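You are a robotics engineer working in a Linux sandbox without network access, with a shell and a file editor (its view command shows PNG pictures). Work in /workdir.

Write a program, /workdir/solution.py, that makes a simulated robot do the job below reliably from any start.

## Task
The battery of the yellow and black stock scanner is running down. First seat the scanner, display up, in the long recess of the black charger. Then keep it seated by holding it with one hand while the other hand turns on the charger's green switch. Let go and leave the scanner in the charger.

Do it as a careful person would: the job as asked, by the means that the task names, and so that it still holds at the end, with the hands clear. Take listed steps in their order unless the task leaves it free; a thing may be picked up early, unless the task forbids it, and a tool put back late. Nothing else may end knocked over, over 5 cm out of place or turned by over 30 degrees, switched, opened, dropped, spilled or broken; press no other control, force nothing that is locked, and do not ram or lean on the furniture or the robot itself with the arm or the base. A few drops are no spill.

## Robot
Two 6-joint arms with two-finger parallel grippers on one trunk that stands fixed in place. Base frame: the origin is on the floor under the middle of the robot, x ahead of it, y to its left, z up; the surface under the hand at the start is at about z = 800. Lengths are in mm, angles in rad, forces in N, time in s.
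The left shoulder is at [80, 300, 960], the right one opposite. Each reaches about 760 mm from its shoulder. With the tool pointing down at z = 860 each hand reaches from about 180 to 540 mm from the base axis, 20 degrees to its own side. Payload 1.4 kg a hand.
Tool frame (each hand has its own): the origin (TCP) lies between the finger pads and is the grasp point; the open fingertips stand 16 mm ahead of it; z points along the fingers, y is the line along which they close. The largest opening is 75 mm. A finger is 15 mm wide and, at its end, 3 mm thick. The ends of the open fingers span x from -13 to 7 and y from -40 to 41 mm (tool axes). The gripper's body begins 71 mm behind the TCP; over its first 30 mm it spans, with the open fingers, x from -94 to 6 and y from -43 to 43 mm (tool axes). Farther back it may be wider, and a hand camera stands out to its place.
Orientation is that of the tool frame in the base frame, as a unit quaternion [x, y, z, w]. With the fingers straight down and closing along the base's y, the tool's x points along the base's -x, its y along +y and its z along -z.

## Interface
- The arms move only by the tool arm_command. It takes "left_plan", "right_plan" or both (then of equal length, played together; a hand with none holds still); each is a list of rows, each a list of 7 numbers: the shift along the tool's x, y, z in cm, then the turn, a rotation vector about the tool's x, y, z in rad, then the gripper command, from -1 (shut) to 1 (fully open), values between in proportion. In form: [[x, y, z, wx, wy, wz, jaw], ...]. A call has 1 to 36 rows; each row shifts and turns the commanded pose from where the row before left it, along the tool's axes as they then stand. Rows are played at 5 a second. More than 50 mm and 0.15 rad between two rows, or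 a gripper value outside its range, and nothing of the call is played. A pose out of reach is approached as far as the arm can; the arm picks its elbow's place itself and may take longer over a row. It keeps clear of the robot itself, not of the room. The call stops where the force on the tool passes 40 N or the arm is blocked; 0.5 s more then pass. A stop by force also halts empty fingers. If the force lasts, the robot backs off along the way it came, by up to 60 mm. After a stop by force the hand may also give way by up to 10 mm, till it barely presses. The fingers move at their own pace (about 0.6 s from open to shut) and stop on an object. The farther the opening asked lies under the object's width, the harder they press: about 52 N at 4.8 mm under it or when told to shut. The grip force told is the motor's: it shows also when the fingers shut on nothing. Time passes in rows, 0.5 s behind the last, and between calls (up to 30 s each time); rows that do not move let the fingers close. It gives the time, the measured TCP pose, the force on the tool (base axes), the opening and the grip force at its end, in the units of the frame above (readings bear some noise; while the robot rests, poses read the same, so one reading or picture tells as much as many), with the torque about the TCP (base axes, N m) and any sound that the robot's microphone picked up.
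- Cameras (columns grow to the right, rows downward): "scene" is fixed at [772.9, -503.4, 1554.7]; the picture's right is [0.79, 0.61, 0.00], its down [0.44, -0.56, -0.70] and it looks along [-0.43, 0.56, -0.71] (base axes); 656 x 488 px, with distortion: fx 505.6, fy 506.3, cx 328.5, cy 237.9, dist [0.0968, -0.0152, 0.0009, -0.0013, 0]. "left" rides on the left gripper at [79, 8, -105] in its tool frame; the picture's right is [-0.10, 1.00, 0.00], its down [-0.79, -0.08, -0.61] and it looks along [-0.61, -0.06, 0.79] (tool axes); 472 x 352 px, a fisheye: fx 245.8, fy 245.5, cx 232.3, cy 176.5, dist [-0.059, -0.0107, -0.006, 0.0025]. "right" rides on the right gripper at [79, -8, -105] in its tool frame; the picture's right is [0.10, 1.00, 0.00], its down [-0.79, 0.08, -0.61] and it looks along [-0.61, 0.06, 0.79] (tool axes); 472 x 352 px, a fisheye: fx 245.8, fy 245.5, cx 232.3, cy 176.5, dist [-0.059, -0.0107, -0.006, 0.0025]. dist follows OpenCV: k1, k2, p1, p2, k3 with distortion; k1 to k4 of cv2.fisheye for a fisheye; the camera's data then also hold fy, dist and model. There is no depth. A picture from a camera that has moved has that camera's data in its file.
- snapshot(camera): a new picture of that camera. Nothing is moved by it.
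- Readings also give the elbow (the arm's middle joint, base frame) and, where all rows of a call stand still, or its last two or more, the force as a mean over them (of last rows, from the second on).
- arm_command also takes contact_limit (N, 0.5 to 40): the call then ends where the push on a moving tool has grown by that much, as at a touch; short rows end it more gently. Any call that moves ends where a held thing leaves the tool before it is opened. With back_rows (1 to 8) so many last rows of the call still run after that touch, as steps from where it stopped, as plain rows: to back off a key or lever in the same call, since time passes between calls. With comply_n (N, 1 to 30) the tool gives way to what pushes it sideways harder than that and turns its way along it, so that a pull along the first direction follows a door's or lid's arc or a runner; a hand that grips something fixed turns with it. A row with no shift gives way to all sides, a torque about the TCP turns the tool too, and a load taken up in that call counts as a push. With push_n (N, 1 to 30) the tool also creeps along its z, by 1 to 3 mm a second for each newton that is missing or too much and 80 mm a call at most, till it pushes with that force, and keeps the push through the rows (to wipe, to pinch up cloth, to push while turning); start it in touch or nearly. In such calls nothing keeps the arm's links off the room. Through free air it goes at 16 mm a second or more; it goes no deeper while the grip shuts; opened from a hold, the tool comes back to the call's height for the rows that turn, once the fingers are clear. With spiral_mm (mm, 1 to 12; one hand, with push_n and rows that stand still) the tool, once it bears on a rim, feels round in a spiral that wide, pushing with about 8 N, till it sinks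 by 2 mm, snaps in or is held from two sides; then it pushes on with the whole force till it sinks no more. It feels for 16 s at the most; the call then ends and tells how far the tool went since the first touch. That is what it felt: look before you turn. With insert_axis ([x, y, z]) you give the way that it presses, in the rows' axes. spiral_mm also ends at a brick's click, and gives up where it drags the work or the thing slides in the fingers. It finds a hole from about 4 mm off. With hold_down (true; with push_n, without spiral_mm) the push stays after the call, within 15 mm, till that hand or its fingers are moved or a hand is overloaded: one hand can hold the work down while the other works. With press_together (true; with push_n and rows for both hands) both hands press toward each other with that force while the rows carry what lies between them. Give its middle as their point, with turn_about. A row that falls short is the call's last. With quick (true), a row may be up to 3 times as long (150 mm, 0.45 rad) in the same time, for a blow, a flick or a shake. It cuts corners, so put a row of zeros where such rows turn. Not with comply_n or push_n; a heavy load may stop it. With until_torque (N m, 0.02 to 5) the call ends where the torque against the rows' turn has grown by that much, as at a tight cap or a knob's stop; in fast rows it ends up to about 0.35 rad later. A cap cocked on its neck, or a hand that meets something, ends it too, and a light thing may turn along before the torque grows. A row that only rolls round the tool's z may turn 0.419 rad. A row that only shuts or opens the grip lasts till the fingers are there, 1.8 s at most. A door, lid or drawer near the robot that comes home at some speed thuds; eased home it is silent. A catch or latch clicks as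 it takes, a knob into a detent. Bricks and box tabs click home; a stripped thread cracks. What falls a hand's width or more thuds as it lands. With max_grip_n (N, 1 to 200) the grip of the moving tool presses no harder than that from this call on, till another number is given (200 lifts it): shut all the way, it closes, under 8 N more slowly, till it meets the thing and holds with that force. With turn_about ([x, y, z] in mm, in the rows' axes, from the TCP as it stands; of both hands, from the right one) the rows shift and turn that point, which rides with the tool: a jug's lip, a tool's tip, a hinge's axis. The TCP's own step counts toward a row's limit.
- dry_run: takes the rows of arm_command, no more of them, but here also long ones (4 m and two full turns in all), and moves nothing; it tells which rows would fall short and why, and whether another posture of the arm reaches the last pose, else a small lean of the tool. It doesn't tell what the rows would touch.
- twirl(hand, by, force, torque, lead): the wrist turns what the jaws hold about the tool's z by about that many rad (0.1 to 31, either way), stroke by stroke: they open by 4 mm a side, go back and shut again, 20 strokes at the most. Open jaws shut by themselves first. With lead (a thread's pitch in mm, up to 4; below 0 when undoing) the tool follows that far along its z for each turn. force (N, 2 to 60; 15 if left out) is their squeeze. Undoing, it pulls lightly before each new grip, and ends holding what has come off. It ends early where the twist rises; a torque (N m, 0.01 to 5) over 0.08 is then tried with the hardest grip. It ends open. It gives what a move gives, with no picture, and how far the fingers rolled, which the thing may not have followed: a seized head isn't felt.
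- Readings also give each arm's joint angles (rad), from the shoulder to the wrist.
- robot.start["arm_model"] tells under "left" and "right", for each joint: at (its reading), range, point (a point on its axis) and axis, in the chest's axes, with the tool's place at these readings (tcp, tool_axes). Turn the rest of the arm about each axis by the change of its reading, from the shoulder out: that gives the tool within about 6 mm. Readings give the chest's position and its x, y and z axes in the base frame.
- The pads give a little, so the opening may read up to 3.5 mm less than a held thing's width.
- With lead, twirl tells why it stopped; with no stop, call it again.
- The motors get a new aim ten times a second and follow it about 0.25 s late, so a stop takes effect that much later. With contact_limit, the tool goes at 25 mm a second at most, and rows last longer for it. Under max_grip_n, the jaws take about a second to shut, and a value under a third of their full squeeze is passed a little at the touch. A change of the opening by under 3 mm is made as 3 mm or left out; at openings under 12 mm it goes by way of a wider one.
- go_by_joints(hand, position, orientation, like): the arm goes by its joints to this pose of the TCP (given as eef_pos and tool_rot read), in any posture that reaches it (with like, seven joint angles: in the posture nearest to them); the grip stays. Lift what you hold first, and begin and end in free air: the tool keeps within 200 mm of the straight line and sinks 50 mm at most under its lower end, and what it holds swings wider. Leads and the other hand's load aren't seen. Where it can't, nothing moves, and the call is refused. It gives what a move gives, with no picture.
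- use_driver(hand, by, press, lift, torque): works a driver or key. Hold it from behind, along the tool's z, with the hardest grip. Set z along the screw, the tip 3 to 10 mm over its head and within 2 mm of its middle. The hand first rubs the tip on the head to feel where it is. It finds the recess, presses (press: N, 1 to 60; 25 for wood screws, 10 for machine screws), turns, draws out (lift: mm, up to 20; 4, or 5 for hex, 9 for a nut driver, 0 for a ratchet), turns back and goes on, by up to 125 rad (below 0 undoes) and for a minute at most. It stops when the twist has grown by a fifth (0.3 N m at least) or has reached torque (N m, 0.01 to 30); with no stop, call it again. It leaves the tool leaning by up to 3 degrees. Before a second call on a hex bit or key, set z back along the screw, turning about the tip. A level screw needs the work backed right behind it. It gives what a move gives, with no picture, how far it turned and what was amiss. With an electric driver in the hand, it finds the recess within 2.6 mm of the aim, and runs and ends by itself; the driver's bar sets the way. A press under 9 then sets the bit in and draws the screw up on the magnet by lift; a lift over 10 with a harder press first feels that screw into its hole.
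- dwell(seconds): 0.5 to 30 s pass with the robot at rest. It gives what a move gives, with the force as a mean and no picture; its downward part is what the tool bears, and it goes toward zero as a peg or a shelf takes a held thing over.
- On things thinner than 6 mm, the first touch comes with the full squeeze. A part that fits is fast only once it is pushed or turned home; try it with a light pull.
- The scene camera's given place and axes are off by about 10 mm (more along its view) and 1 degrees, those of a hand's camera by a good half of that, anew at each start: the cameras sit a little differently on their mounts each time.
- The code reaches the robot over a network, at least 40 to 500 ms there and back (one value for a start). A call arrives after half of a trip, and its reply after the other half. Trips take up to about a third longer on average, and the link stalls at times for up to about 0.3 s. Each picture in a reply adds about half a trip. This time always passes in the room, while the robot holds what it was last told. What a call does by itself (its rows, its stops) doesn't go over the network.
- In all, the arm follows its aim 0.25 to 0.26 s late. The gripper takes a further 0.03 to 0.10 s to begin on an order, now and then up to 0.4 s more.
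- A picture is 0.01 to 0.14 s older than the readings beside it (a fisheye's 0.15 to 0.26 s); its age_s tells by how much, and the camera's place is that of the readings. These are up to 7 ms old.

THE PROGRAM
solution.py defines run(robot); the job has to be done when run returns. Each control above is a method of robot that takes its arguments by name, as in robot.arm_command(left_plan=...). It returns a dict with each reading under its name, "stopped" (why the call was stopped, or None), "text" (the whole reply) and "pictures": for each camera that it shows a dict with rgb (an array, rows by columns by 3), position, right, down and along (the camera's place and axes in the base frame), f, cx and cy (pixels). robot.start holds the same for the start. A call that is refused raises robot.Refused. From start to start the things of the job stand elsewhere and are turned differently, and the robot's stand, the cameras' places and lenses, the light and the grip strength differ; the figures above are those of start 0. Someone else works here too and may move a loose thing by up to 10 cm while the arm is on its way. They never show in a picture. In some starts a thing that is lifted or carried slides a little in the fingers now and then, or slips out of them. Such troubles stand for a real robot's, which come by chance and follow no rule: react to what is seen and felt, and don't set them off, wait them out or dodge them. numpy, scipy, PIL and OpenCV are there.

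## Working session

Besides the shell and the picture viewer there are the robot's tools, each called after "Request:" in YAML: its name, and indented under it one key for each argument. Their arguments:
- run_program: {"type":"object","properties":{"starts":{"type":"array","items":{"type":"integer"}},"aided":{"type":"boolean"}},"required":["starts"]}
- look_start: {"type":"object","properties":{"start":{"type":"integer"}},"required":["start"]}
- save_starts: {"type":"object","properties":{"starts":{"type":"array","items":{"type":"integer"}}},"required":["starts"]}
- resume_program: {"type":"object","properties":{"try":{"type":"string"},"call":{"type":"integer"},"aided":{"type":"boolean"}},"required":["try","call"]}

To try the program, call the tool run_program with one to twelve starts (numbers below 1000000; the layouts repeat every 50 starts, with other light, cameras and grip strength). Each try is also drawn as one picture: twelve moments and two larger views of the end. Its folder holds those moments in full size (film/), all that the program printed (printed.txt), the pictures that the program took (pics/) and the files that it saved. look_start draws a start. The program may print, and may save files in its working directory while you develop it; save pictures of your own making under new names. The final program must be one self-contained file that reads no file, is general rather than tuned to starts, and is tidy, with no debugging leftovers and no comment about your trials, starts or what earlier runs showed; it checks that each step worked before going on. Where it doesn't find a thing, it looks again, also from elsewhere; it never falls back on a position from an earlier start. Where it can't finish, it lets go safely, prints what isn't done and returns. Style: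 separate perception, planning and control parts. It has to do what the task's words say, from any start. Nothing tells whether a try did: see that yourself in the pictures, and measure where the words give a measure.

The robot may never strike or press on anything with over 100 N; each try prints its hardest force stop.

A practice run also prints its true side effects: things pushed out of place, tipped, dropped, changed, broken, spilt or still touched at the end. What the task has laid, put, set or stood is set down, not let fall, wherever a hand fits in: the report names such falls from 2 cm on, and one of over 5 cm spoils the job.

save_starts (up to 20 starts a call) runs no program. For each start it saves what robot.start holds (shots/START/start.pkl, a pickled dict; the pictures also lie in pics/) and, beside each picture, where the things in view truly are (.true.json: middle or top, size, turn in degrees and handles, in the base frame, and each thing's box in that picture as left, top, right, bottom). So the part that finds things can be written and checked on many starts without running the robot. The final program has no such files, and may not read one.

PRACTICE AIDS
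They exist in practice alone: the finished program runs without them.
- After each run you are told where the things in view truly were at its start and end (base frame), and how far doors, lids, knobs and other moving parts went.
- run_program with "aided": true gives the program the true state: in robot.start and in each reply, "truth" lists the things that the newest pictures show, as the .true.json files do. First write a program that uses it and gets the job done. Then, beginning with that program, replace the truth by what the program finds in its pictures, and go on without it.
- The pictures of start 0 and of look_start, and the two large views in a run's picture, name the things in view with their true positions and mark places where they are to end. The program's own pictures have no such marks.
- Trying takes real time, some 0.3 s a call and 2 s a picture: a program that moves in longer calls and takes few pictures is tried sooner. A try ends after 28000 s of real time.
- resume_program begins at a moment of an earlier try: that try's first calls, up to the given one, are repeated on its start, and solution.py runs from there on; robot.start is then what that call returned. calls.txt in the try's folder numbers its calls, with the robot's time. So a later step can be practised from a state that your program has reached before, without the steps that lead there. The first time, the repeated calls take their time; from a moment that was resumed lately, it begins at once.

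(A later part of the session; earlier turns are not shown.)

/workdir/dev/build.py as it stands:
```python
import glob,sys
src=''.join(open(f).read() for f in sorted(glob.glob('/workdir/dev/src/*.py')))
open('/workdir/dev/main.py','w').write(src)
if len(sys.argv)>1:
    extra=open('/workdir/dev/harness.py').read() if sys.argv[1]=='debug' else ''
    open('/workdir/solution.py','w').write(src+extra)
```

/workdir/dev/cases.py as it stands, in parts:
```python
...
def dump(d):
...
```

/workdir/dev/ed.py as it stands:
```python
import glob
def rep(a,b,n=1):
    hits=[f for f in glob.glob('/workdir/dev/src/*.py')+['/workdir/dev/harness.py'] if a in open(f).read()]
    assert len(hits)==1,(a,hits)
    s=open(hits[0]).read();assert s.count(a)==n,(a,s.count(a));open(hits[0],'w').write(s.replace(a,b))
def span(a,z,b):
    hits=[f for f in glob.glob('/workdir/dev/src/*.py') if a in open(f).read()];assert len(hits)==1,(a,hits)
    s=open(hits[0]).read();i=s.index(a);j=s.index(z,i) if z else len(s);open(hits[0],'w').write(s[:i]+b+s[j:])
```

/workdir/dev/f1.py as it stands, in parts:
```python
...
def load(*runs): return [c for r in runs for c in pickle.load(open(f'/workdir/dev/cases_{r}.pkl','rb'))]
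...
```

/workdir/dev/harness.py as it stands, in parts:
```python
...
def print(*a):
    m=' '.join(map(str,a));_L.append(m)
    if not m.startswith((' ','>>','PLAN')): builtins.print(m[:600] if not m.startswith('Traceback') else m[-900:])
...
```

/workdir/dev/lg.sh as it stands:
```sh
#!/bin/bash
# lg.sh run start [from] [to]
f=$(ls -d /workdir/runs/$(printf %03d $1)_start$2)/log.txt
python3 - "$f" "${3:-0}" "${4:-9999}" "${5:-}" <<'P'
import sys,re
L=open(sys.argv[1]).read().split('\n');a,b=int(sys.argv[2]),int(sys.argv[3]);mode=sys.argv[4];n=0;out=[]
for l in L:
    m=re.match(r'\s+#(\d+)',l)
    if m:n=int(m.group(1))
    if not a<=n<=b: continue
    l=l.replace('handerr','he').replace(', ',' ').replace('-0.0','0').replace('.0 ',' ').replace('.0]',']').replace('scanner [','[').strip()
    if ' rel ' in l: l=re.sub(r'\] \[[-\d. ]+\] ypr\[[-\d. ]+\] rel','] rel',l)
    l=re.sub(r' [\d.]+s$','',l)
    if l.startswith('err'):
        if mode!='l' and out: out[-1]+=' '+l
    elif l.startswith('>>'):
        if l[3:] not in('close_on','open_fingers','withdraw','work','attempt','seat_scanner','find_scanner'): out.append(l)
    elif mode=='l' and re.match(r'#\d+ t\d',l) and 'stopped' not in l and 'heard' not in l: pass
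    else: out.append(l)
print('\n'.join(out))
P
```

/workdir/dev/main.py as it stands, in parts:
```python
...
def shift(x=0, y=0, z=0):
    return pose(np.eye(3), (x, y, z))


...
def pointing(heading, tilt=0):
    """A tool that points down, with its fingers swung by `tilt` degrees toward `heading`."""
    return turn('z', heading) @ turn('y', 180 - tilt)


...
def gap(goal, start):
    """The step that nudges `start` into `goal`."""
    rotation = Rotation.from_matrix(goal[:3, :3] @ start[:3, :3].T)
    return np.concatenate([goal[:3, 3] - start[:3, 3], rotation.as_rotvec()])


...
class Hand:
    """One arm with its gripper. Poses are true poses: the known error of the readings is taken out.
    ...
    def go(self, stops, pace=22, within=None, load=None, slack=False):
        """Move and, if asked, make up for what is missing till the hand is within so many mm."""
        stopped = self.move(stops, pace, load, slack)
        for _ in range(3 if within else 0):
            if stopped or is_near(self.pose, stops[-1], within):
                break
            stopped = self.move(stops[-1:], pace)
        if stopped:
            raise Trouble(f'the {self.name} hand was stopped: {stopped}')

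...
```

```bash
cd /workdir/dev; python3 - <<'P'
from ed import *
rep("for _ in range(3 if within else 0):","for _ in range(0 if within is None else 3):")
P
./lg.sh 12 61 | cut -c1-175 | head -100
```

```text
>> survey
#1 t3 left 8r  pos[282.7 261.1 945.1] F[0.4 1.1 -1.6] op75 g0 q3 1.951 err [-0.5 0.2 -0.6 0 0.2 -0.1]
#2 t7 left 14r  pos[328.2 130.6 1020.1] F[1.4 -0.4 -0.2] op75 g0.1 q3 1.918 err [-1.8 0.6 0.1 0 0.3 0]
#3 look scene charger [269/0.93] [639.7 -7.1 800] ypr[0.8 0 0]
#4 look left charger [134/0.89] [639.6 1.6 800] ypr[0.8 0 0] he[2.4 -3.5 6.5 3.5 -2 -2.3]
#5 t13 left 18r  pos[329 163.6 1022] F[-3 1.4 -2.7] op75 g0.2 q3 1.7 err [-0.4 -0.6 -1.5 0.3 0.2 -0.1]
#6 look left gauge [112/0.86 72/0.84] rel [-192 380.5 0] ypr[0.2 0 0] he[0.2 -11.3 6.4 2.6 -0.2 -3]
>> watch
#7 t19 right 24r  pos[557.5 -160.7 966.7] F[2.5 0.3 1.3] op75 g0 q3 0.604 err [0.5 -1.1 -0.8 -0.1 0.1 -0.3]
#8 look left [112/0.91 74/0.87 102/0.84] rel [-199.9 72.7 0] ypr[-48.9 0 0] ERR [1.1 -0.3 0] tilt0 he[-0.8 -10.6 7 2.5 -0.3 -3.1]
PLAN grip [-45 0 21] ypr[0 -48 0] open 64 place []
>> grasp
#9 t22 left 3r  pos[329.9 164.2 1022.2] F[-2.6 1.2 -0.8] op64 g0.1 q3 1.698
#10 t27 left 23r  pos[395.6 131.4 877.9] F[-2 -0.6 0.7] op64 g0.1 q3 2.386 err [-2.3 -0.5 -3 0.2 0.7 0]
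#11 look left [114/0.83 0/0.00 97/0.72] rel [-200.5 71.8 0] ypr[-49.2 0 0] ERR [0.5 -1.2 0] tilt0 he[0 -3.9 8.6 4.6 -3.1 -1.5]
#12 t30 left 5r  pos[393.8 126.4 876.6] F[-2.7 -0.3 -0.3] op64 g0 q3 2.34 err [-0.2 0.8 -0.9 0.5 -0.2 0.1]
#13 look left [107/0.81 0/0.00 93/0.69] rel [-200.7 71.8 0] ypr[-49.1 0 0] ERR [0.3 -1.2 0] tilt0 he[0.6 -4 8 4.7 -3.2 -1.6]
#14 t33 left 7r  pos[401.1 119.7 849.9] F[-0.5 1 2.3] op64 g0 q3 2.346 err [0.7 1.9 0.5 0.3 0.3 -0.1]
#15 look left [80/0.77 0/0.00 92/0.63] [69/0.69 0/0.00 56/0.36] [60/0.63 0/0.00 31/0.19] rel [-200.4 71.8 0] ypr[-49.1 0 0] ERR [0.6 -1.2 0] tilt0 he[1.4 -1.9 7.2 4.7 -3.3 -1.
#16 t38 left 8r  pos[408 105.9 813.3] F[-2 1.3 2] op64 g0 q3 2.349 err [0 -0.5 -1 -0.2 0 0.2]
#17 t39 left 3r  pos[410 105.2 814.9] F[-2.3 1.9 0.6] op35.5 g57.5 q3 2.349
>> lift
#18 t42 left 8r  pos[421 100.4 851.7] F[-1.7 0.3 -0.8] op0 g42.7 q3 2.309 stopped in row 7 (left hand): the held thing left the tool; the commanded pose is now the measured on
TROUBLE ('the left hand was stopped: stopped in row 7 (left hand): the held thing left the tool; the commanded pose is now the measured one',)
>> let_go
#19 t43 left 3r  pos[420.7 100.9 851.2] F[3.3 -1.1 -0.9] op0 g43.5 q3 2.311 err [-0.3 0.5 -0.5 0.3 -0.1 0.1]
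#20 t44 left 3r  pos[420.9 100.7 850.9] F[1.4 -0.4 -1.1] op47.7 g0.1 q3 2.311
#21 t48 left 12r  pos[400.5 121.7 923.6] F[-1.2 -0.6 -2.9] op47.7 g0.1 q3 2.267 err [-0.5 -0.6 -1.2 0 0 0.1]
>> watch
#22 look left [139/0.89 0/0.00 79/0.60] [140/0.89 0/0.00 80/0.61] [139/0.88 0/0.00 40/0.30] [134/0.87 0/0.00 27/0.19] rel [-198.5 76.8 0] ypr[-52.4 0 0] ERR [1.5 -1.2 0] tilt0
PLAN grip [-45 0 21] ypr[0 -48 0] open 64 place []
>> grasp
#23 t53 left 3r  pos[400.7 121.8 925] F[1.3 -0.5 -2.1] op63.8 g0 q3 2.265
#24 t55 left 6r  pos[396.9 133.5 877.5] F[0.2 -0.7 2.7] op63.8 g0 q3 2.316 err [-0.2 -0.8 0 0.1 0.1 -0.1]
#25 look left [114/0.83 0/0.00 93/0.68] rel [-199.6 77.3 0] ypr[-52.1 0 0] ERR [0.4 -0.7 0] tilt0 he[0.7 -3.7 7.6 4.8 -3.4 -1.6]
#26 t57 left 3r  pos[396.2 134.1 877.2] F[0.5 0.1 -2.1] op63.8 g0.1 q3 2.316 err [-0.5 0.6 -1.2 0.1 0.3 0.2]
#27 look left [117/0.86 0/0.00 101/0.74] rel [-199.5 77 0] ypr[-52 0 0] ERR [0.5 -1 0] tilt0 he[0.7 -2.8 7.5 4.7 -3.4 -1.6]
#28 t60 left 7r  pos[402.3 126 849.3] F[0.9 0.8 1.7] op63.8 g0 q3 2.332 err [-0.8 2.1 -0.6 0 0.4 0.3]
#29 look left [79/0.75 0/0.00 98/0.67] rel [-199.4 77.3 0] ypr[-52.1 0 0] ERR [0.6 -0.7 0] tilt0 he[1.3 -1.4 7.1 4.7 -3.4 -1.4]
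#30 t63 left 8r  pos[409.9 112.2 814.5] F[-1.9 1 2.4] op63.8 g0.1 q3 2.327 err [-0.5 -0.7 0.1 0.3 0.2 0.2]
#31 t64 left 3r  pos[410.3 112 814.7] F[-3 1.8 2.4] op35.5 g58.1 q3 2.327
>> lift
#32 t67 left 8r  pos[418.6 107.2 851.1] F[-2.2 1.4 -1.4] op0 g41 q3 2.285 stopped in row 8 (left hand): the held thing left the tool; the commanded pose is now the measured on
TROUBLE ('the left hand was stopped: stopped in row 8 (left hand): the held thing left the tool; the commanded pose is now the measured one',)
>> let_go
#33 t68 left 3r  pos[418.8 107.7 850.6] F[-0.7 0.2 0.4] op0 g41.1 q3 2.285 err [0.2 0.5 -0.5 0.1 0.1 0.2]
#34 t70 left 3r  pos[418.3 108 850.3] F[-1.3 -0.6 -0.9] op48.4 g0.2 q3 2.285
#35 t73 left 12r  pos[400.1 129.7 922.9] F[0.2 -1.5 -2.6] op48.4 g0.1 q3 2.229 err [0 -0.5 -1.4 0.1 0.1 0]
>> watch
#36 look left [142/0.89 0/0.00 86/0.64] [141/0.88 0/0.00 86/0.64] [142/0.90 0/0.00 32/0.23] [143/0.85 0/0.00 38/0.27] rel [-199 78.6 0] ypr[-55.1 0 0] ERR [2 -1.4 0] tilt0 he[
PLAN grip [-45 0 21] ypr[0 -48 0] open 64 place []
>> grasp
#37 t77 left 3r  pos[400.9 129.4 924.5] F[0.3 -0.7 -2.4] op64.3 g0 q3 2.222
#38 t78 left 6r  pos[397 138 877.5] F[-0.6 -0.9 2] op64.3 g0 q3 2.295 err [-1.7 -0.3 -0.4 0.3 0.3 0]
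#39 look left [118/0.84 0/0.00 102/0.74] rel [-200.5 79 0] ypr[-54.8 0 0] ERR [0.5 -1 0] tilt0 he[0.7 -3.8 7.3 4.6 -3.6 -1.7]
#40 t81 left 3r  pos[397.7 137.1 877.4] F[-2.8 1.3 0.2] op64.3 g0 q3 2.295 err [-0.7 -0.2 -1.3 0 0.1 -0.2]
#41 look left [119/0.84 0/0.00 96/0.71] rel [-200.2 79.3 0] ypr[-54.9 0 0] ERR [0.8 -0.7 0] tilt0 he[0.7 -2.5 7.2 4.6 -3.6 -1.6]
#42 t84 left 7r  pos[405.3 129.4 850.8] F[-0.9 0.2 1.8] op64.3 g0.1 q3 2.313 err [0.9 1.7 0.6 -0.2 -0.1 0.4]
#43 look left [88/0.80 0/0.00 88/0.60] [88/0.81 0/0.00 93/0.63] rel [-201.4 81.9 0] ypr[-55.2 0 0] ERR [-0.4 1.9 0] tilt0 he[-0.5 0.7 6.7 4.4 -3.8 -1.8]
#44 t88 left 8r  pos[411.6 116.6 812.7] F[-2.6 1 1] op64.3 g0.1 q3 2.307 err [0.6 0.3 -2 0.2 0.1 0.3]
#45 t89 left 3r  pos[411.5 116.4 813.1] F[2.2 0.2 -1.2] op64.3 g0 q3 2.307 err [0.5 0.1 -1.6 0.1 0.1 0]
#46 t90 left 3r  pos[410.5 117.1 812.4] F[1.8 -0.8 -0.5] op35.7 g57.7 q3 2.307
>> lift
#47 t92 left 7r  pos[417.7 112.9 849.8] F[-1.8 -0.3 -2] op0 g36.2 q3 2.272 stopped in row 7 (left hand): the held thing left the tool; the commanded pose is now the measured o
TROUBLE ('the left hand was stopped: stopped in row 7 (left hand): the held thing left the tool; the commanded pose is now the measured one',)
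>> let_go
#48 t94 left 3r  pos[417.6 113.3 849.1] F[0.2 0.5 1.5] op0 g35.7 q3 2.274 err [-0.1 0.4 -0.7 0.2 0.2 -0.1]
#49 t95 left 3r  pos[417.7 113.3 849] F[0.2 0.2 2.4] op48.4 g0.1 q3 2.276
#50 t98 left 12r  pos[401.4 136.6 923] F[0.4 -0.6 -2.2] op48.4 g0 q3 2.206 err [0.5 0 0 0 0.1 -0.4]
>> watch
#51 look left [142/0.89 0/0.00 87/0.66] rel [-196.3 79.8 0] ypr[-54 0 0] ERR [1.7 -1.2 0] tilt0 he[2 -3.2 7.6 4.7 -3.5 -1.6]
PLAN grip [-45 0 21] ypr[0 -48 0] open 64 place []
>> grasp
#52 t101 left 3r  pos[401.6 136.7 924.6] F[0.9 -1.3 -1] op64.3 g0 q3 2.206
#53 t103 left 6r  pos[399.7 137.9 876.1] F[0.6 0.5 2.6] op64.3 g0.1 q3 2.292 err [-0.6 0.3 -2.2 0.2 0.2 0]
#54 look left [114/0.83 0/0.00 95/0.69] rel [-197.4 79.7 0] ypr[-53.8 0 0] ERR [0.6 -1.3 0] tilt0 he[1 -1.6 7.4 4.6 -3.5 -1.4]
#55 t105 left 3r  pos[398.5 135.9 876] F[1.6 0.6 -1.9] op64.3 g0.1 q3 2.292 err [-0.7 0.5 -2.6 -0.1 0.4 -0.1]
#56 look left [114/0.82 0/0.00 94/0.69] rel [-197.6 79.7 0] ypr[-53.8 0 0] ERR [0.4 -1.3 0] tilt0 he[0.7 -1.8 7.2 4.6 -3.5 -1.4]
#57 t108 left 7r  pos[405.3 128.2 851.2] F[-0.5 0.4 2.3] op64.3 g0.1 q3 2.307 err [-0.5 1.3 1 0 0.3 0.1]
#58 look left [87/0.78 0/0.00 91/0.61] [82/0.77 0/0.00 56/0.36] rel [-197.5 79.6 0] ypr[-53.8 0 0] ERR [0.5 -1.4 0] tilt0 he[1.8 -1.7 6.8 4.4 -3.6 -1.3]
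#59 t112 left 8r  pos[411.4 116.1 812.8] F[-3.7 1.6 1.4] op64.3 g0.1 q3 2.311 err [-1.7 -0.4 -1.8 0.4 0.4 0]
#60 t114 left 3r  pos[415.2 115.3 815.1] F[1.3 0.2 -1.3] op64.3 g0.1 q3 2.311 err [2.1 -1.2 0.3 -0.1 -0.6 0]
#61 t115 left 3r  pos[415.8 115.5 816.2] F[1.4 -1 -2.4] op64.3 g0 q3 2.311 err [2.7 -1 1.4 -0.1 -0.8 0.1]
#62 t116 left 3r  pos[412.2 115.9 815] F[-0.4 -0.3 -2.3] op64.3 g0.1 q3 2.309 err [-0.9 -0.6 0.4 -0.2 0.3 -0.3]
#63 t118 left 3r  pos[412.2 115.7 815] F[0.9 -0.9 0.9] op35.7 g57.9 q3 2.311
>> lift
#64 t120 left 7r  pos[410.2 116.2 840.6] F[0.7 -0.5 -5.2] op35.7 g57.8 q3 2.278 err [-2 0.5 -0.3 0 0.5 -0.1]
#65 look left charger [80/0.83 0/0.00] [639.6 1.6 800] ypr[0.8 0 0] he[0.7 -2.4 5.8 4.4 -3.5 -1.6]
#66 look right [226/0.88 25/0.76 58/0.89] rel [-200.4 77 25.8] ypr[-53.7 0 -0.8] ERR [1.8 -2.9 0.8] tilt1 he[2.5 -0.6 2.1 -1.4 -2 0.2]
>> insert
>> hover
#67 t127 left 22r  pos[380.3 1.9 862] F[-1.5 4.8 -1.5] op35.7 g58.4 q3 1.887 err [-0.9 1.8 0.5 0.1 0.5 -0.1]
Traceback (most recent call last):
File "solution.py" line 1376 in run
try: _run(rec)
~~~~^^^^^
File "solution.py" line 1302 in run
job.work()
~~~~~~~~^^
File "solution.py" line 1367 in w
```

```bash
cd /workdir/dev; ./lg.sh 12 66 | cut -c1-175 | head -120
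```

```text
>> survey
#1 t3 left 8r  pos[285.7 260.5 944.3] F[0.2 0.4 -1.7] op75 g0.1 q3 1.955 err [-0.6 0.4 -0.6 -0.1 0.2 -0.1]
#2 t7 left 14r  pos[330.1 130.3 1021.6] F[1.1 0.2 0] op75 g0.1 q3 1.915 err [0.1 0.3 1.6 0.1 -0.2 0.1]
#3 look scene charger [226/0.82] [644 -122.8 800] ypr[-0.4 0 0]
#4 look left charger [135/0.92] [637.7 -105.9 800] ypr[-0.6 0 0] he[0.7 1.1 -0.9 -1.4 0.6 1.5]
#5 t12 left 16r  pos[328.8 159 1029.1] F[-1.2 2.8 -1.2] op75 g0.2 q3 1.73 err [-0.1 -0.3 -1.8 0.2 0.1 -0.1]
#6 look left gauge [96/0.94 132/0.82] rel [-193.5 380.2 0] ypr[0.1 0 0] he[1.4 -1.5 0.4 -0.3 -0.6 1.8]
>> watch
#7 t18 right 22r  pos[525.9 -264.7 964.3] F[-5.7 1.2 -2.1] op75 g0.1 q3 1.093 err [-0.2 0.1 -1.2 -0.2 0.3 -0.1]
#8 look left [97/0.94 128/0.80 100/0.98] rel [-110.7 192.2 0] ypr[-99.3 0 0] ERR [0.3 0.2 0] tilt0 he[1.3 -1.6 0.4 -0.4 -0.8 1.7]
TROUBLE ('the hand finds no way to the scanner',)
>> let_go
#9 t41 left 3r  pos[329.1 158.1 1029.9] F[-1.7 1.3 -1.3] op75 g0 q3 1.726
>> watch
#10 look left [97/0.93 129/0.81 100/0.98] rel [-110.3 192.1 0] ypr[-99.5 0 0] ERR [0.7 0.1 0] tilt0 he[1.7 -1.4 0.3 -0.2 -0.9 1.6]
TROUBLE ('the hand finds no way to the scanner',)
>> let_go
#11 t66 left 3r  pos[329.4 157.8 1030.2] F[0.3 1.1 -0.8] op75 g0 q3 1.723
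>> watch
#12 look left [98/0.95 124/0.78 100/0.98] rel [-110.3 192.2 0] ypr[-99.5 0 0] ERR [0.7 0.2 0] tilt0 he[1.6 -1.6 0.4 -0.3 -0.8 1.6]
TROUBLE ('the hand finds no way to the scanner',)
>> let_go
#13 t93 left 3r  pos[329.5 157.7 1030.4] F[-0.7 1.5 0] op75 g0.1 q3 1.723
>> watch
#14 look left [99/0.95 124/0.78 99/0.97] rel [-110.1 192.3 0] ypr[-99.4 0 0] ERR [0.9 0.3 0] tilt0 he[1.7 -1.5 0.7 -0.3 -0.8 1.6]
TROUBLE ('the hand finds no way to the scanner',)
>> let_go
#15 t110 left 3r  pos[329.6 157.6 1030.4] F[-0.4 0.1 -0.1] op75 g0.1 q3 1.723
>> watch
#16 look left [99/0.95 124/0.78 98/0.96] rel [-110.2 192.4 0] ypr[-99.5 0 0] ERR [0.8 0.4 0] tilt0 he[1.4 -1.4 0.8 -0.3 -0.8 1.6]
PLAN grip [-62 0 23.4] ypr[0 0 7] open 64 place [378.2 -53.2 800] ypr[-25.6 0 0]
>> grasp
#17 t124 left 3r  pos[330 158.2 1030.7] F[1.1 -1.4 1.6] op64 g0.1 q3 1.723
#18 t132 left 36r  pos[487.2 69.8 934.7] F[-4.6 1.3 -0.9] op64 g0 q3 1.225
#19 t135 left 13r  pos[534.5 151.4 894] F[-6.6 2.4 -0.9] op64 g0 q3 0.881 err [-1 0.3 -0.3 -0.3 0.2 -0.2] 2 stops
#20 look left [58/0.88 64/0.74 5/0.03] [58/0.88 64/0.74 12/0.16] NOT FOUND
#21 look right [197/0.75 15/0.88 5/0.09] [197/0.75 16/0.89 52/0.73] rel [-183.6 157.9 0] ypr[-102.2 0 0] ERR [0.4 0.9 0] tilt0 he[-4.5 -5.2 2.2 0.3 -0.6 -2.5]
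TROUBLE ('the scanner has moved',)
>> let_go
#22 t140 left 3r  pos[534.5 150.4 894.3] F[0.3 -0.3 -0.6] op75 g0 q3 0.88
#23 t142 left 8r  pos[531.8 151.6 937.9] F[-6.4 3.3 -2.2] op75 g0.1 q3 0.653 err [0 0.6 -1.3 0.3 0.1 0]
>> watch
#24 look left [85/0.89 48/0.67 74/0.72] rel [-183.8 156 0] ypr[-102.2 0 0] ERR [0.2 -1 0] tilt0 he[2 -2.4 0.7 0.2 1 2]
PLAN grip [-34 0 22] ypr[0 0 0] open 64 place [378.2 -53.2 800] ypr[-0.6 0 0]
>> grasp
#25 t145 left 3r  pos[532.3 151.2 938.6] F[0.5 -0.3 1.2] op64 g0 q3 0.632
#26 t148 left 10r  pos[462 90.3 883] F[-3.3 2.1 -0.9] op64 g0 q3 1.086 err [-0.4 2 -1.7 0.1 0.2 0.1]
#27 look left [128/0.83 8/1.00 193/0.88] rel [-183.8 156.3 0] ypr[-102.2 0 0] ERR [0.2 -0.7 0] tilt0 he[0.8 0 -1.3 0.4 0.8 2.3]
#28 t150 left 4r  pos[461.7 86.2 887.3] F[-4.4 3.6 -0.4] op64 g0.1 q3 1.054 err [-0.6 0.4 -1.1 0.2 0 -0.1]
#29 look left [131/0.83 7/1.00 195/0.89] rel [-181.8 156.2 0] ypr[-102.3 0 0] ERR [2.2 -0.8 0] tilt0 he[2.7 0.7 -1.2 0.4 0.9 2.3]
#30 t153 left 7r  pos[462.4 85.4 859.3] F[-0.8 0.6 0.7] op64 g0.1 q3 1.124 err [-0.1 -0.6 0 0 0.3 0.2]
#31 look left [98/0.92 0/0.00 195/0.83] rel [-178.1 156.4 0] ypr[-102.8 0 0] ERR [5.9 -0.6 0] tilt0 he[5.9 1.8 -1.2 0.2 1.2 1.4]
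#32 t156 left 8r  pos[461.7 86.5 818.7] F[-0.4 0.2 1.1] op64 g0.1 q3 1.236 err [-1.3 -0.1 -4.4 -0.2 0.3 0]
#33 t157 left 3r  pos[461.3 87.7 820.2] F[-2.1 1.2 -1.7] op64 g0 q3 1.232 err [-1.7 1.1 -2.9 0.3 0.4 0]
#34 t158 left 3r  pos[463.4 86.1 823.4] F[-0.5 0.4 -1.2] op64 g0 q3 1.223 err [0.4 -0.5 0.2 0 -0.1 0]
#35 t160 left 3r  pos[463.3 85.9 823.5] F[-0.7 0.8 -0.1] op35.6 g54.1 q3 1.223
>> lift
#36 t162 left 7r  pos[463.6 85.9 848.2] F[1.4 -2 -3.4] op35.6 g53.9 q3 1.162 err [0.3 0 -1.3 -0.1 0.3 0]
#37 look left charger [131/0.96 0/0.00] [637.7 -105.9 800] ypr[-0.6 0 0] he[4.3 0.2 -3.5 0.1 1.3 1]
#38 look right [192/0.74 5/0.71 38/0.84] rel [-180.6 154.4 24] ypr[-103.5 -0.4 0] ERR [3.4 -2.5 0] tilt0 he[-6.4 -3.4 1.6 0.1 -0.8 -2.9]
#39 t171 left 36r  pos[342.7 -49 851.1] F[5.6 -5.1 -2.2] op35.6 g53.7 q3 1.073
#40 t173 left 4r  pos[341.9 -50.2 851] F[3.8 -4 -2.4] op35.6 g53.9 q3 1.073 err [1.3 -0.8 0.8 -0.3 0.2 -0.3]
>> set_down
#41 t175 left 9r  pos[342.6 -50.9 831.6] F[3.3 -3.2 1.1] op35.6 g53.7 q3 1.145 err [2 -1.5 7.4 -0.4 -0.9 0.3]
#42 t176 left 4r  pos[342.5 -49.7 827.5] F[-1.2 0.5 5.3] op35.6 g54.2 q3 1.162 err [1.9 -0.3 3.3 -0.4 -0.9 0.4]
#43 t178 left 4r  pos[343.5 -49.4 828.2] F[0.2 -0.1 1.6] op35.6 g54.5 q3 1.154 err [1 0.3 0.7 0.2 0 0]
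#44 t179 left 3r  pos[343.4 -49.4 827] F[1.3 -1.1 0.4] op48.6 g0 q3 1.159
#45 t182 left 12r  pos[343.1 -48.4 898.2] F[-2.6 3.1 -2.7] op48.6 g0.1 q3 0.939 err [0.3 0.7 -3.8 0.2 0.5 0]
#46 look left [38/0.95 54/0.93 194/0.92] rel [-258.4 56 0] ypr[0.9 0 0] ERR [1.6 1 0] tilt0 he[0.6 1.9 -3.9 0.9 1.5 1.7]
PLAN grip [-45 0 21] ypr[0 -53 0] open 64 place []
>> grasp
#47 t185 left 3r  pos[343.9 -49.2 901.8] F[-1.8 2 -1.9] op63.8 g0 q3 0.925
#48 t189 left 16r  pos[308.1 -47 887] F[0.7 0.3 0.5] op63.8 g0.2 q3 1.957 err [1 1.3 -2 -0.1 0.3 0.2]
#49 look left [73/0.82 80/0.78 93/0.64] [75/0.82 80/0.78 75/0.51] [70/0.79 81/0.79 47/0.31] rel [-256.9 53.4 0] ypr[1.7 0 0] ERR [3.1 -1.6 0] tilt0 he[2 2.2 -4.5 -0.4 -0.2 1.3
#50 t192 left 4r  pos[307.6 -51.9 890.3] F[0.2 3.7 -0.2] op63.8 g0 q3 1.887 err [0.2 -1 -0.3 0 -0.1 -0.2]
#51 look left [77/0.84 79/0.76 99/0.68] rel [-257.6 54.1 0] ypr[1.6 0 0] ERR [2.4 -0.9 0] tilt0 he[1 2.4 -4.5 -0.3 -0.3 1.2]
#52 t195 left 7r  pos[312.9 -51.3 873] F[-0.5 -1 2.3] op63.8 g0 q3 1.911  {'left hand out of reach approached as far as the arm can': "row 4 (row 4: the arm would meet the rob
TROUBLE ('the left hand was stopped: out of reach',)
>> let_go
#53 t196 left 3r  pos[312.4 -50.6 872.5] F[-0.7 0.5 1.1] op74.8 g0 q3 1.911
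#54 t200 left 13r  pos[283.4 -50 943.4] F[1.2 -1.2 -1.2] op74.8 g0 q3 1.751 err [1 1.1 -3.4 0.7 0.5 0.1]
>> watch
#55 look left [84/0.83 86/0.80 80/0.66] rel [-258.4 54.4 0] ypr[1.6 0 0] ERR [1.6 -0.6 0] tilt0 he[0.9 0.8 -4.9 -0.1 -0.3 1.3]
PLAN grip [-54 0 21] ypr[0 -53 0] open 64 place []
>> grasp
#56 t203 left 3r  pos[283.3 -50.1 943.6] F[1.2 -0.6 -0.9] op63.8 g0.1 q3 1.751
#57 t204 left 6r  pos[298.3 -46.5 885.6] F[-1.2 -0.5 2.4] op63.8 g0.1 q3 1.901 err [-0.5 3.4 -5.5 1 0.5 0]
#58 look left [71/0.86 84/0.77 89/0.65] [71/0.86 84/0.77 93/0.67] rel [-257.3 54.1 0] ypr[1.9 0 0] ERR [2.7 -0.9 0] tilt0 he[1.7 0.2 -4 -0.2 -0.4 1.1]
#59 t207 left 3r  pos[299.4 -47.7 887.6] F[-0.8 2.7 -0.8] op63.8 g0.1 q3 1.89 err [-0.5 2 -2.5 0.6 0.5 -0.1]
#60 look left [71/0.86 87/0.79 93/0.67] rel [-258.2 54.4 0] ypr[1.6 0 0] ERR [1.8 -0.6 0] tilt0 he[0.1 -0.2 -4.3 -0.2 -0.4 0.9]
#61 t209 left 7r  pos[305.6 -46.6 870.7] F[-0.5 -0.1 1.8] op63.8 g0 q3 1.904  {'left hand out of reach approached as far as the arm can': "row 3 (row 3: the arm would meet the
TROUBLE ('the left hand was stopped: out of reach',)
>> let_go
#62 t211 left 3r  pos[305 -45.9 869.5] F[-1.2 -0.8 1.3] op74.8 g0.1 q3 1.909
#63 t214 left 13r  pos[275.5 -45.1 936.5] F[0.7 -0.2 -2.1] op74.8 g0 q3 1.766 err [0.1 1.9 -7.3 0.7 0.4 -0.1]
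>> watch
#64 look left [83/0.85 88/0.81 84/0.63] [83/0.85 88/0.81 84/0.63] rel [-258.5 54.9 0] ypr[1.6 0 0] ERR [1.5 -0.1 0] tilt0 he[-0.2 0.9 -4.6 -0.1 -0.3 1.2]
PLAN grip [-54 0 21] ypr[0 -53 0] open 64 place []
>> grasp
#65 t218 left 3r  pos[275.5 -45.3 937] F[0.3 -1.3 -1.6] op63.8 g0.1 q3 1.766
#66 t219 left 6r  pos[298.2 -48.5 884.8] F[-0.7 0 1.9] op63.8 g0.1 q3 1.899 err [-1 1.9 -6.4 0.7 0.3 -0.1]
#67 look left [73/0.85 83/0.78 90/0.66] rel [-258.1 54.4 0] ypr[1.6 0 0] ERR [1.9 -0.6 0] tilt0 he[0.8 -0.1 -4.2 -0.2 -0.5 1]
#68 t222 left 3r  pos[299.5 -47 885.1] F[0.4 -0.3 -1.8] op63.8 g0.1 q3 1.899 err [-0.4 2.6 -5 0.7 0.3 -0.1]
#69 t223 left 3r  pos[299.4 -50.7 889.5] F[0.1 -0.3 -1.8] op63.8 g0.1 q3 1.88 err [-0.5 -1.1 -0.8 0.2 0.2 0]
#70 look left [72/0.81 87/0.81 88/0.63] [73/0.83 87/0.81 89/0.64] [71/0.81 87/0.81 51/0.34] rel [-257.5 54.2 0] ypr[1.8 0 0] ERR [2.5 -0.8 0] tilt0 he[1.1 1.1 -4.7 -0.3 -0.3 1
#71 t226 left 7r  pos[307 -50.7 873.2] F[-1.1 -1 1.5] op63.8 g0 q3 1.908  {'left hand out of reach approached as far as the arm can': "row 4 (row 4: the arm would meet the rob
TROUBLE ('the left hand was stopped: out of reach',)
>> let_go
#72 t228 left 3r  pos[306.9 -50.8 873] F[-1 -0.1 1.3] op74.8 g0.3 q3 1.908
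#73 t231 left 13r  pos[277.9 -49.4 939.9] F[0.9 1.3 -2.7] op74.8 g0 q3 1.77 err [0.9 2.1 -7.4 0.6 0.6 -0.2]
Not done: seating the scanner and switching on because the left hand was stopped: out of reach.
```

```bash
cd /workdir/runs; grep -B4 "held thing left" 00[5-9]*/log.txt 01[01]*/log.txt | grep -v TROUBLE | grep -v "err \[" | grep -v "look " | cut -c1-170 | head -70; python3 - <<'P'
import pickle
L=pickle.load(open('/workdir/runs/012_start66/log.pkl','rb'));print(L[52][2]['text'][:700])
P
```

```text
009_start7/log.txt-  #50 t75 left 4r  pos[456.6, 154.2, 845.4] F[-0.9, 0.5, -2.8] op35.7 g55.7 q3 1.347  
009_start7/log.txt:  #53 t81 left 32r  pos[440.9, 48.4, 858.0] F[1.8, -1.6, -0.1] op0.0 g37.9 q3 1.325 stopped in row 19 (left hand): the held thing left the tool; the co
--
009_start7/log.txt-  #175 t249 left 3r  pos[640.1, -5.2, 877.8] F[6.4, -3.2, -3.4] op35.7 g54.6 q3 1.033  
009_start7/log.txt->> insert
009_start7/log.txt:  #177 t251 left 5r  pos[653.6, -12.1, 935.4] F[1.9, -1.6, 1.5] op0.0 g31.5 q3 0.806 stopped in row 5 (left hand): the held thing left the tool; the co
--
011_start0/log.txt:  #22 t52 left 34r  pos[314.4, 209.8, 849.0] F[0.5, -0.2, -0.4] op16.5 g51.9 q3 2.103 stopped in row 10 (left hand): the held thing left the tool; the 
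--
011_start10/log.txt->> insert
011_start10/log.txt->> hover
011_start10/log.txt:  #23 t56 left 36r  pos[405.6, -9.4, 878.3] F[-0.1, 0.2, 0.8] op0.0 g45.6 q3 2.128 stopped in row 27 (left hand): the held thing left the tool; the co
--
011_start7/log.txt->> close_on
011_start7/log.txt-  #40 t84 left 3r  pos[380.6, -18.0, 822.6] F[-1.0, -0.2, 1.9] op35.7 g55.2 q3 1.67  
011_start7/log.txt->> lift
011_start7/log.txt:  #41 t87 left 8r  pos[384.3, -21.8, 856.3] F[-0.2, 0.5, -0.4] op0.0 g42.8 q3 1.632 stopped in row 8 (left hand): the held thing left the tool; the com
t: 194.7
left_eef_pos: [312.9, -51.3, 873.0]
left_tool_rot: [0.005, 0.894, 0.002, 0.448]
left_ft_force: [-0.5, -1.0, 2.3]
left_ft_torque: [0.0, -0.03, 0.03]
left_opening: 63.8
left_grasp_force: 0.0
left_joint angles: [1.178, 0.426, 0.0, 1.911, 0.333, 2.403, 0.956]
left_elbow: [109.1, 181.0, 1200.0]
left hand out of reach, approached as far as the arm can: row 4 (row 4: the arm would meet the robot's body; short by 8.0 mm and 0.0 rad)
right_eef_pos: [527.2, -266.0, 963.4]
right_tool_rot: [-0.526, 0.793, 0.173, 0.255]
right_ft_force: [-0.3, 0.9, 0.7]
right_ft_torque: [0.02, -0.05, -0.02]
right_opening: 75.0
right_grasp_force: 0.0
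right_joint angles: [-0.052, 0.634, 0.0, 1.084, 1.189, 0.984, -1
```

View /workdir/runs/012_start61/film.png

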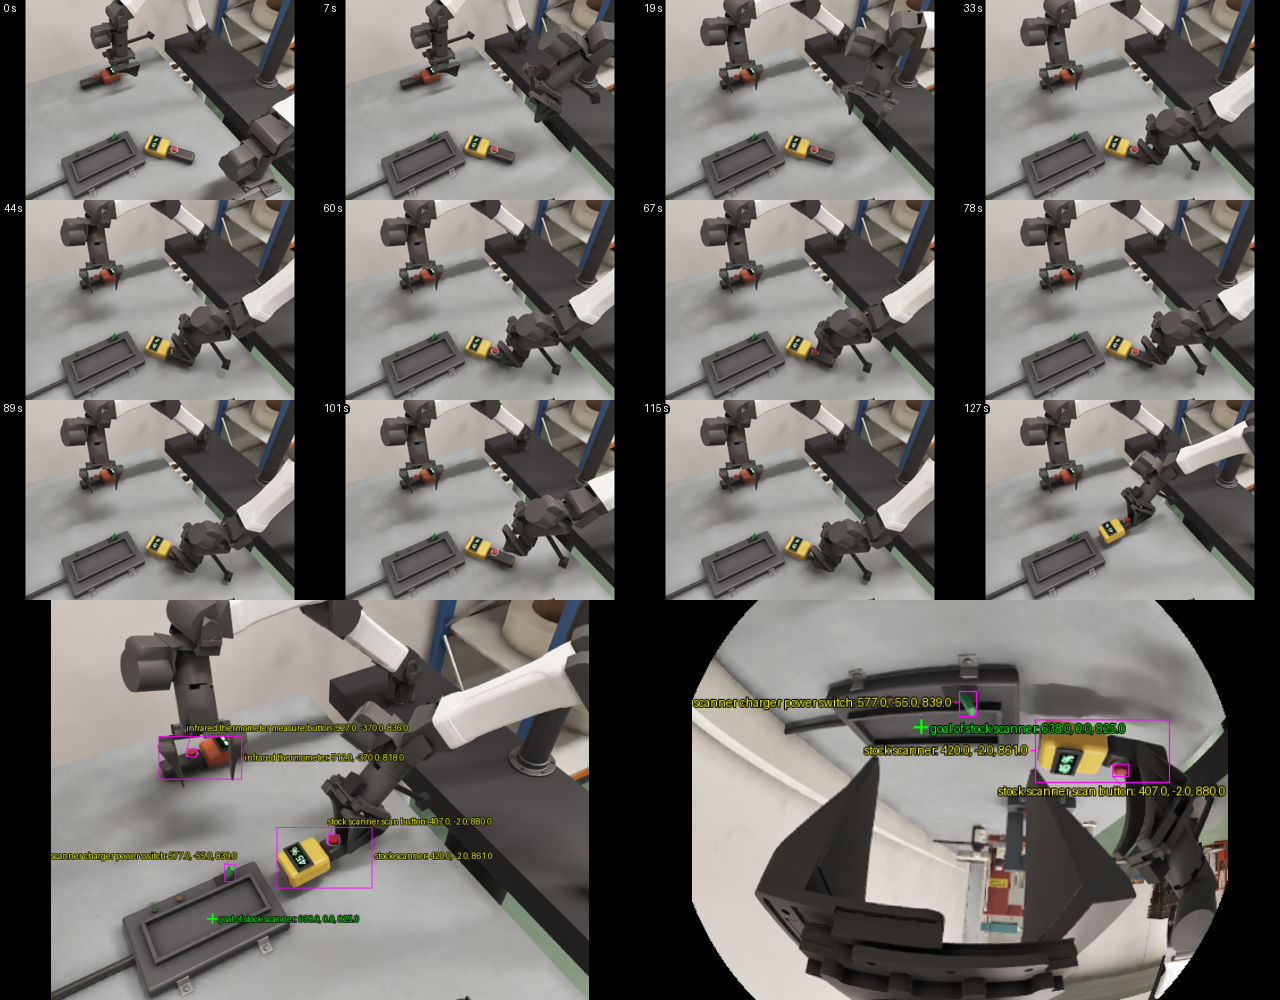

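```bash
cd /workdir/dev; python3 build.py; cp main.py ../solution.py; cat >> ../solution.py <<'P'

def run(robot):
    import pickle
    readings=dict(robot.start);L=Hand(robot,readings,'left')
    L.go([shift(-20,-40,60)@L.pose]);L.go([shift(380,60,900)@pointing(0,45)])
    out=[]
    def ok(T):
        via=shift(x=60)@T
        rows=[]
        for a,b in((L.aim,via),(via,T)):
            s=gap(inv(a)@b,np.eye(4));rows.append([*map(float,s/(10,10,10,1,1,1)),1.0])
        r=robot.dry_run(left_plan=rows)
        return r['text']
    print(ok(shift(400,0,850)@pointing(0,53)));print(ok(shift(280,0,850)@pointing(0,53)))
    for y,z,h,t in [(-50,825,0,53),(-50,850,0,53),(-50,870,0,53),(-50,890,0,53),(50,825,0,53),(50,870,0,53),(150,825,0,53),(50,825,0,35),(50,860,0,35),(50,825,0,0),(50,825,-40,50),(50,825,40,50),(250,825,-40,35),(250,825,0,0),(0,825,0,44),(0,825,25,53)]:
        lo,hi=180,372
        for _ in range(6):
            m=(lo+hi)/2;tx=ok(shift(m,y,z)@pointing(h,t))
            if 'short' in tx and 'no row' not in tx.lower() and 'by ' in tx: lo=m;why=tx
            else: hi=m
        out.append((hi,y,z,h,t));print(out[-1],'body' in why)
    pickle.dump(out,open('dry.pkl','wb'))
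P
```

```text
(no output)
```

Request:
run_program:
  starts: [2]
  aided: true

```text
start 2: the program ran to its end; ended at 19 s after 100 calls; force stops 0; side effects: none; picture: runs/013_start2/film.png
truly, at the start (base frame, mm): stock scanner middle [313.0, -8.0, 818.0], turned -112.0 degrees; scanner cradle top [638.0, 0.0, 825.0], turned -90.0 degrees; scanner charger power switch middle [577.0, -55.0, 839.0], turned to -0.0 degrees (shut 0.0, open 56.0); infrared thermometer middle [484.0, -370.0, 818.0], turned 90.0 degrees; infrared thermometer measure button middle [499.0, -370.0, 836.0], slid to -0.0 (shut 0.0, open 4.0); thickness gauge lifting knob middle [445.0, 420.0, 908.0], slid to -0.0 (shut 0.0, open 18.0); thickness gauge zero button middle [451.0, 356.0, 988.0], slid to -0.0 (shut 0.0, open 4.0); thickness gauge power switch middle [497.0, 340.0, 844.0], turned to -0.0 degrees (shut 0.0, open 56.0); marker filter middle [280.0, 586.0, 850.0], turned 90.0 degrees; mixing bench third drawer middle [375.0, -67.0, 691.0], slid to 0.0 (shut 0.0, open 330.0); stock scanner scan button middle [300.0, -3.0, 836.0], slid to -0.0 (shut 0.0, open 4.0)
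truly, at the end (base frame, mm): stock scanner middle [313.0, -8.0, 818.0], turned -112.0 degrees; scanner cradle top [638.0, 0.0, 825.0], turned -90.0 degrees; scanner charger power switch middle [577.0, -55.0, 839.0], turned to -0.0 degrees (shut 0.0, open 56.0); infrared thermometer middle [484.0, -370.0, 818.0], turned 90.0 degrees; stock scanner scan button middle [300.0, -3.0, 836.0], slid to -0.0 (shut 0.0, open 4.0); infrared thermometer measure button middle [499.0, -370.0, 836.0], slid to -0.0 (shut 0.0, open 4.0); mixing bench third drawer middle [375.0, -67.0, 691.0], slid to 0.0 (shut 0.0, open 330.0); thickness gauge power switch middle [497.0, 340.0, 844.0], turned to -0.0 degrees (shut 0.0, open 56.0); thickness gauge zero button middle [451.0, 356.0, 988.0], slid to -0.0 (shut 0.0, open 4.0); thickness gauge lifting knob middle [445.0, 420.0, 908.0], slid to -0.0 (shut 0.0, open 18.0)
truly, parts that move: scanner charger power switch turns from 0 (shut) to 56 (open) degrees: -0 at the start, -0 to -0 on the way, -0 at the end; infrared thermometer measure button slides from 0 (shut) to 4 (open) mm: -0 at the start, -0 to -0 on the way, -0 at the end; thickness gauge lifting knob slides from 0 (shut) to 18 (open) mm: -0 at the start, -0 to -0 on the way, -0 at the end; thickness gauge zero button slides from 0 (shut) to 4 (open) mm: -0 at the start, -0 to -0 on the way, -0 at the end; thickness gauge power switch turns from 0 (shut) to 56 (open) degrees: -0 at the start, -0 to -0 on the way, -0 at the end; mixing bench third drawer slides from 0 (shut) to 330 (open) mm: 0 at the start, 0 to 0 on the way, 0 at the end; stock scanner scan button slides from 0 (shut) to 4 (open) mm: -0 at the start, -0 to -0 on the way, -0 at the end
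every row is in reach
left hand would fall short: row 2 (row 2: the arm would meet the robot's body; short by 44.0 mm and 0.0 rad; no clear posture reaches the last pose from here; it does with the tool turned by [-0.105, 0.192, -0.14] rad about the base axes)
(321.0, -50, 825, 0, 53) True
(321.0, -50, 850, 0, 53) True
(183.0, -50, 870, 0, 53) True
(183.0, -50, 890, 0, 53) True
(321.0, 50, 825, 0, 53) True
(183.0, 50, 870, 0, 53) True
(321.0, 150, 825, 0, 53) True
(261.0, 50, 825, 0, 35) True
(183.0, 50, 860, 0, 35) True
(183.0, 50, 825, 0, 0) True
(288.0, 50, 825, -40, 50) True
(297.0, 50, 825, 40, 50) True
(264.0, 250, 825, -40, 35) True
(216.0, 250, 825, 0, 0) True
(321.0, 0, 825, 0, 44) True
(315.0, 0, 825, 25, 53) True
```

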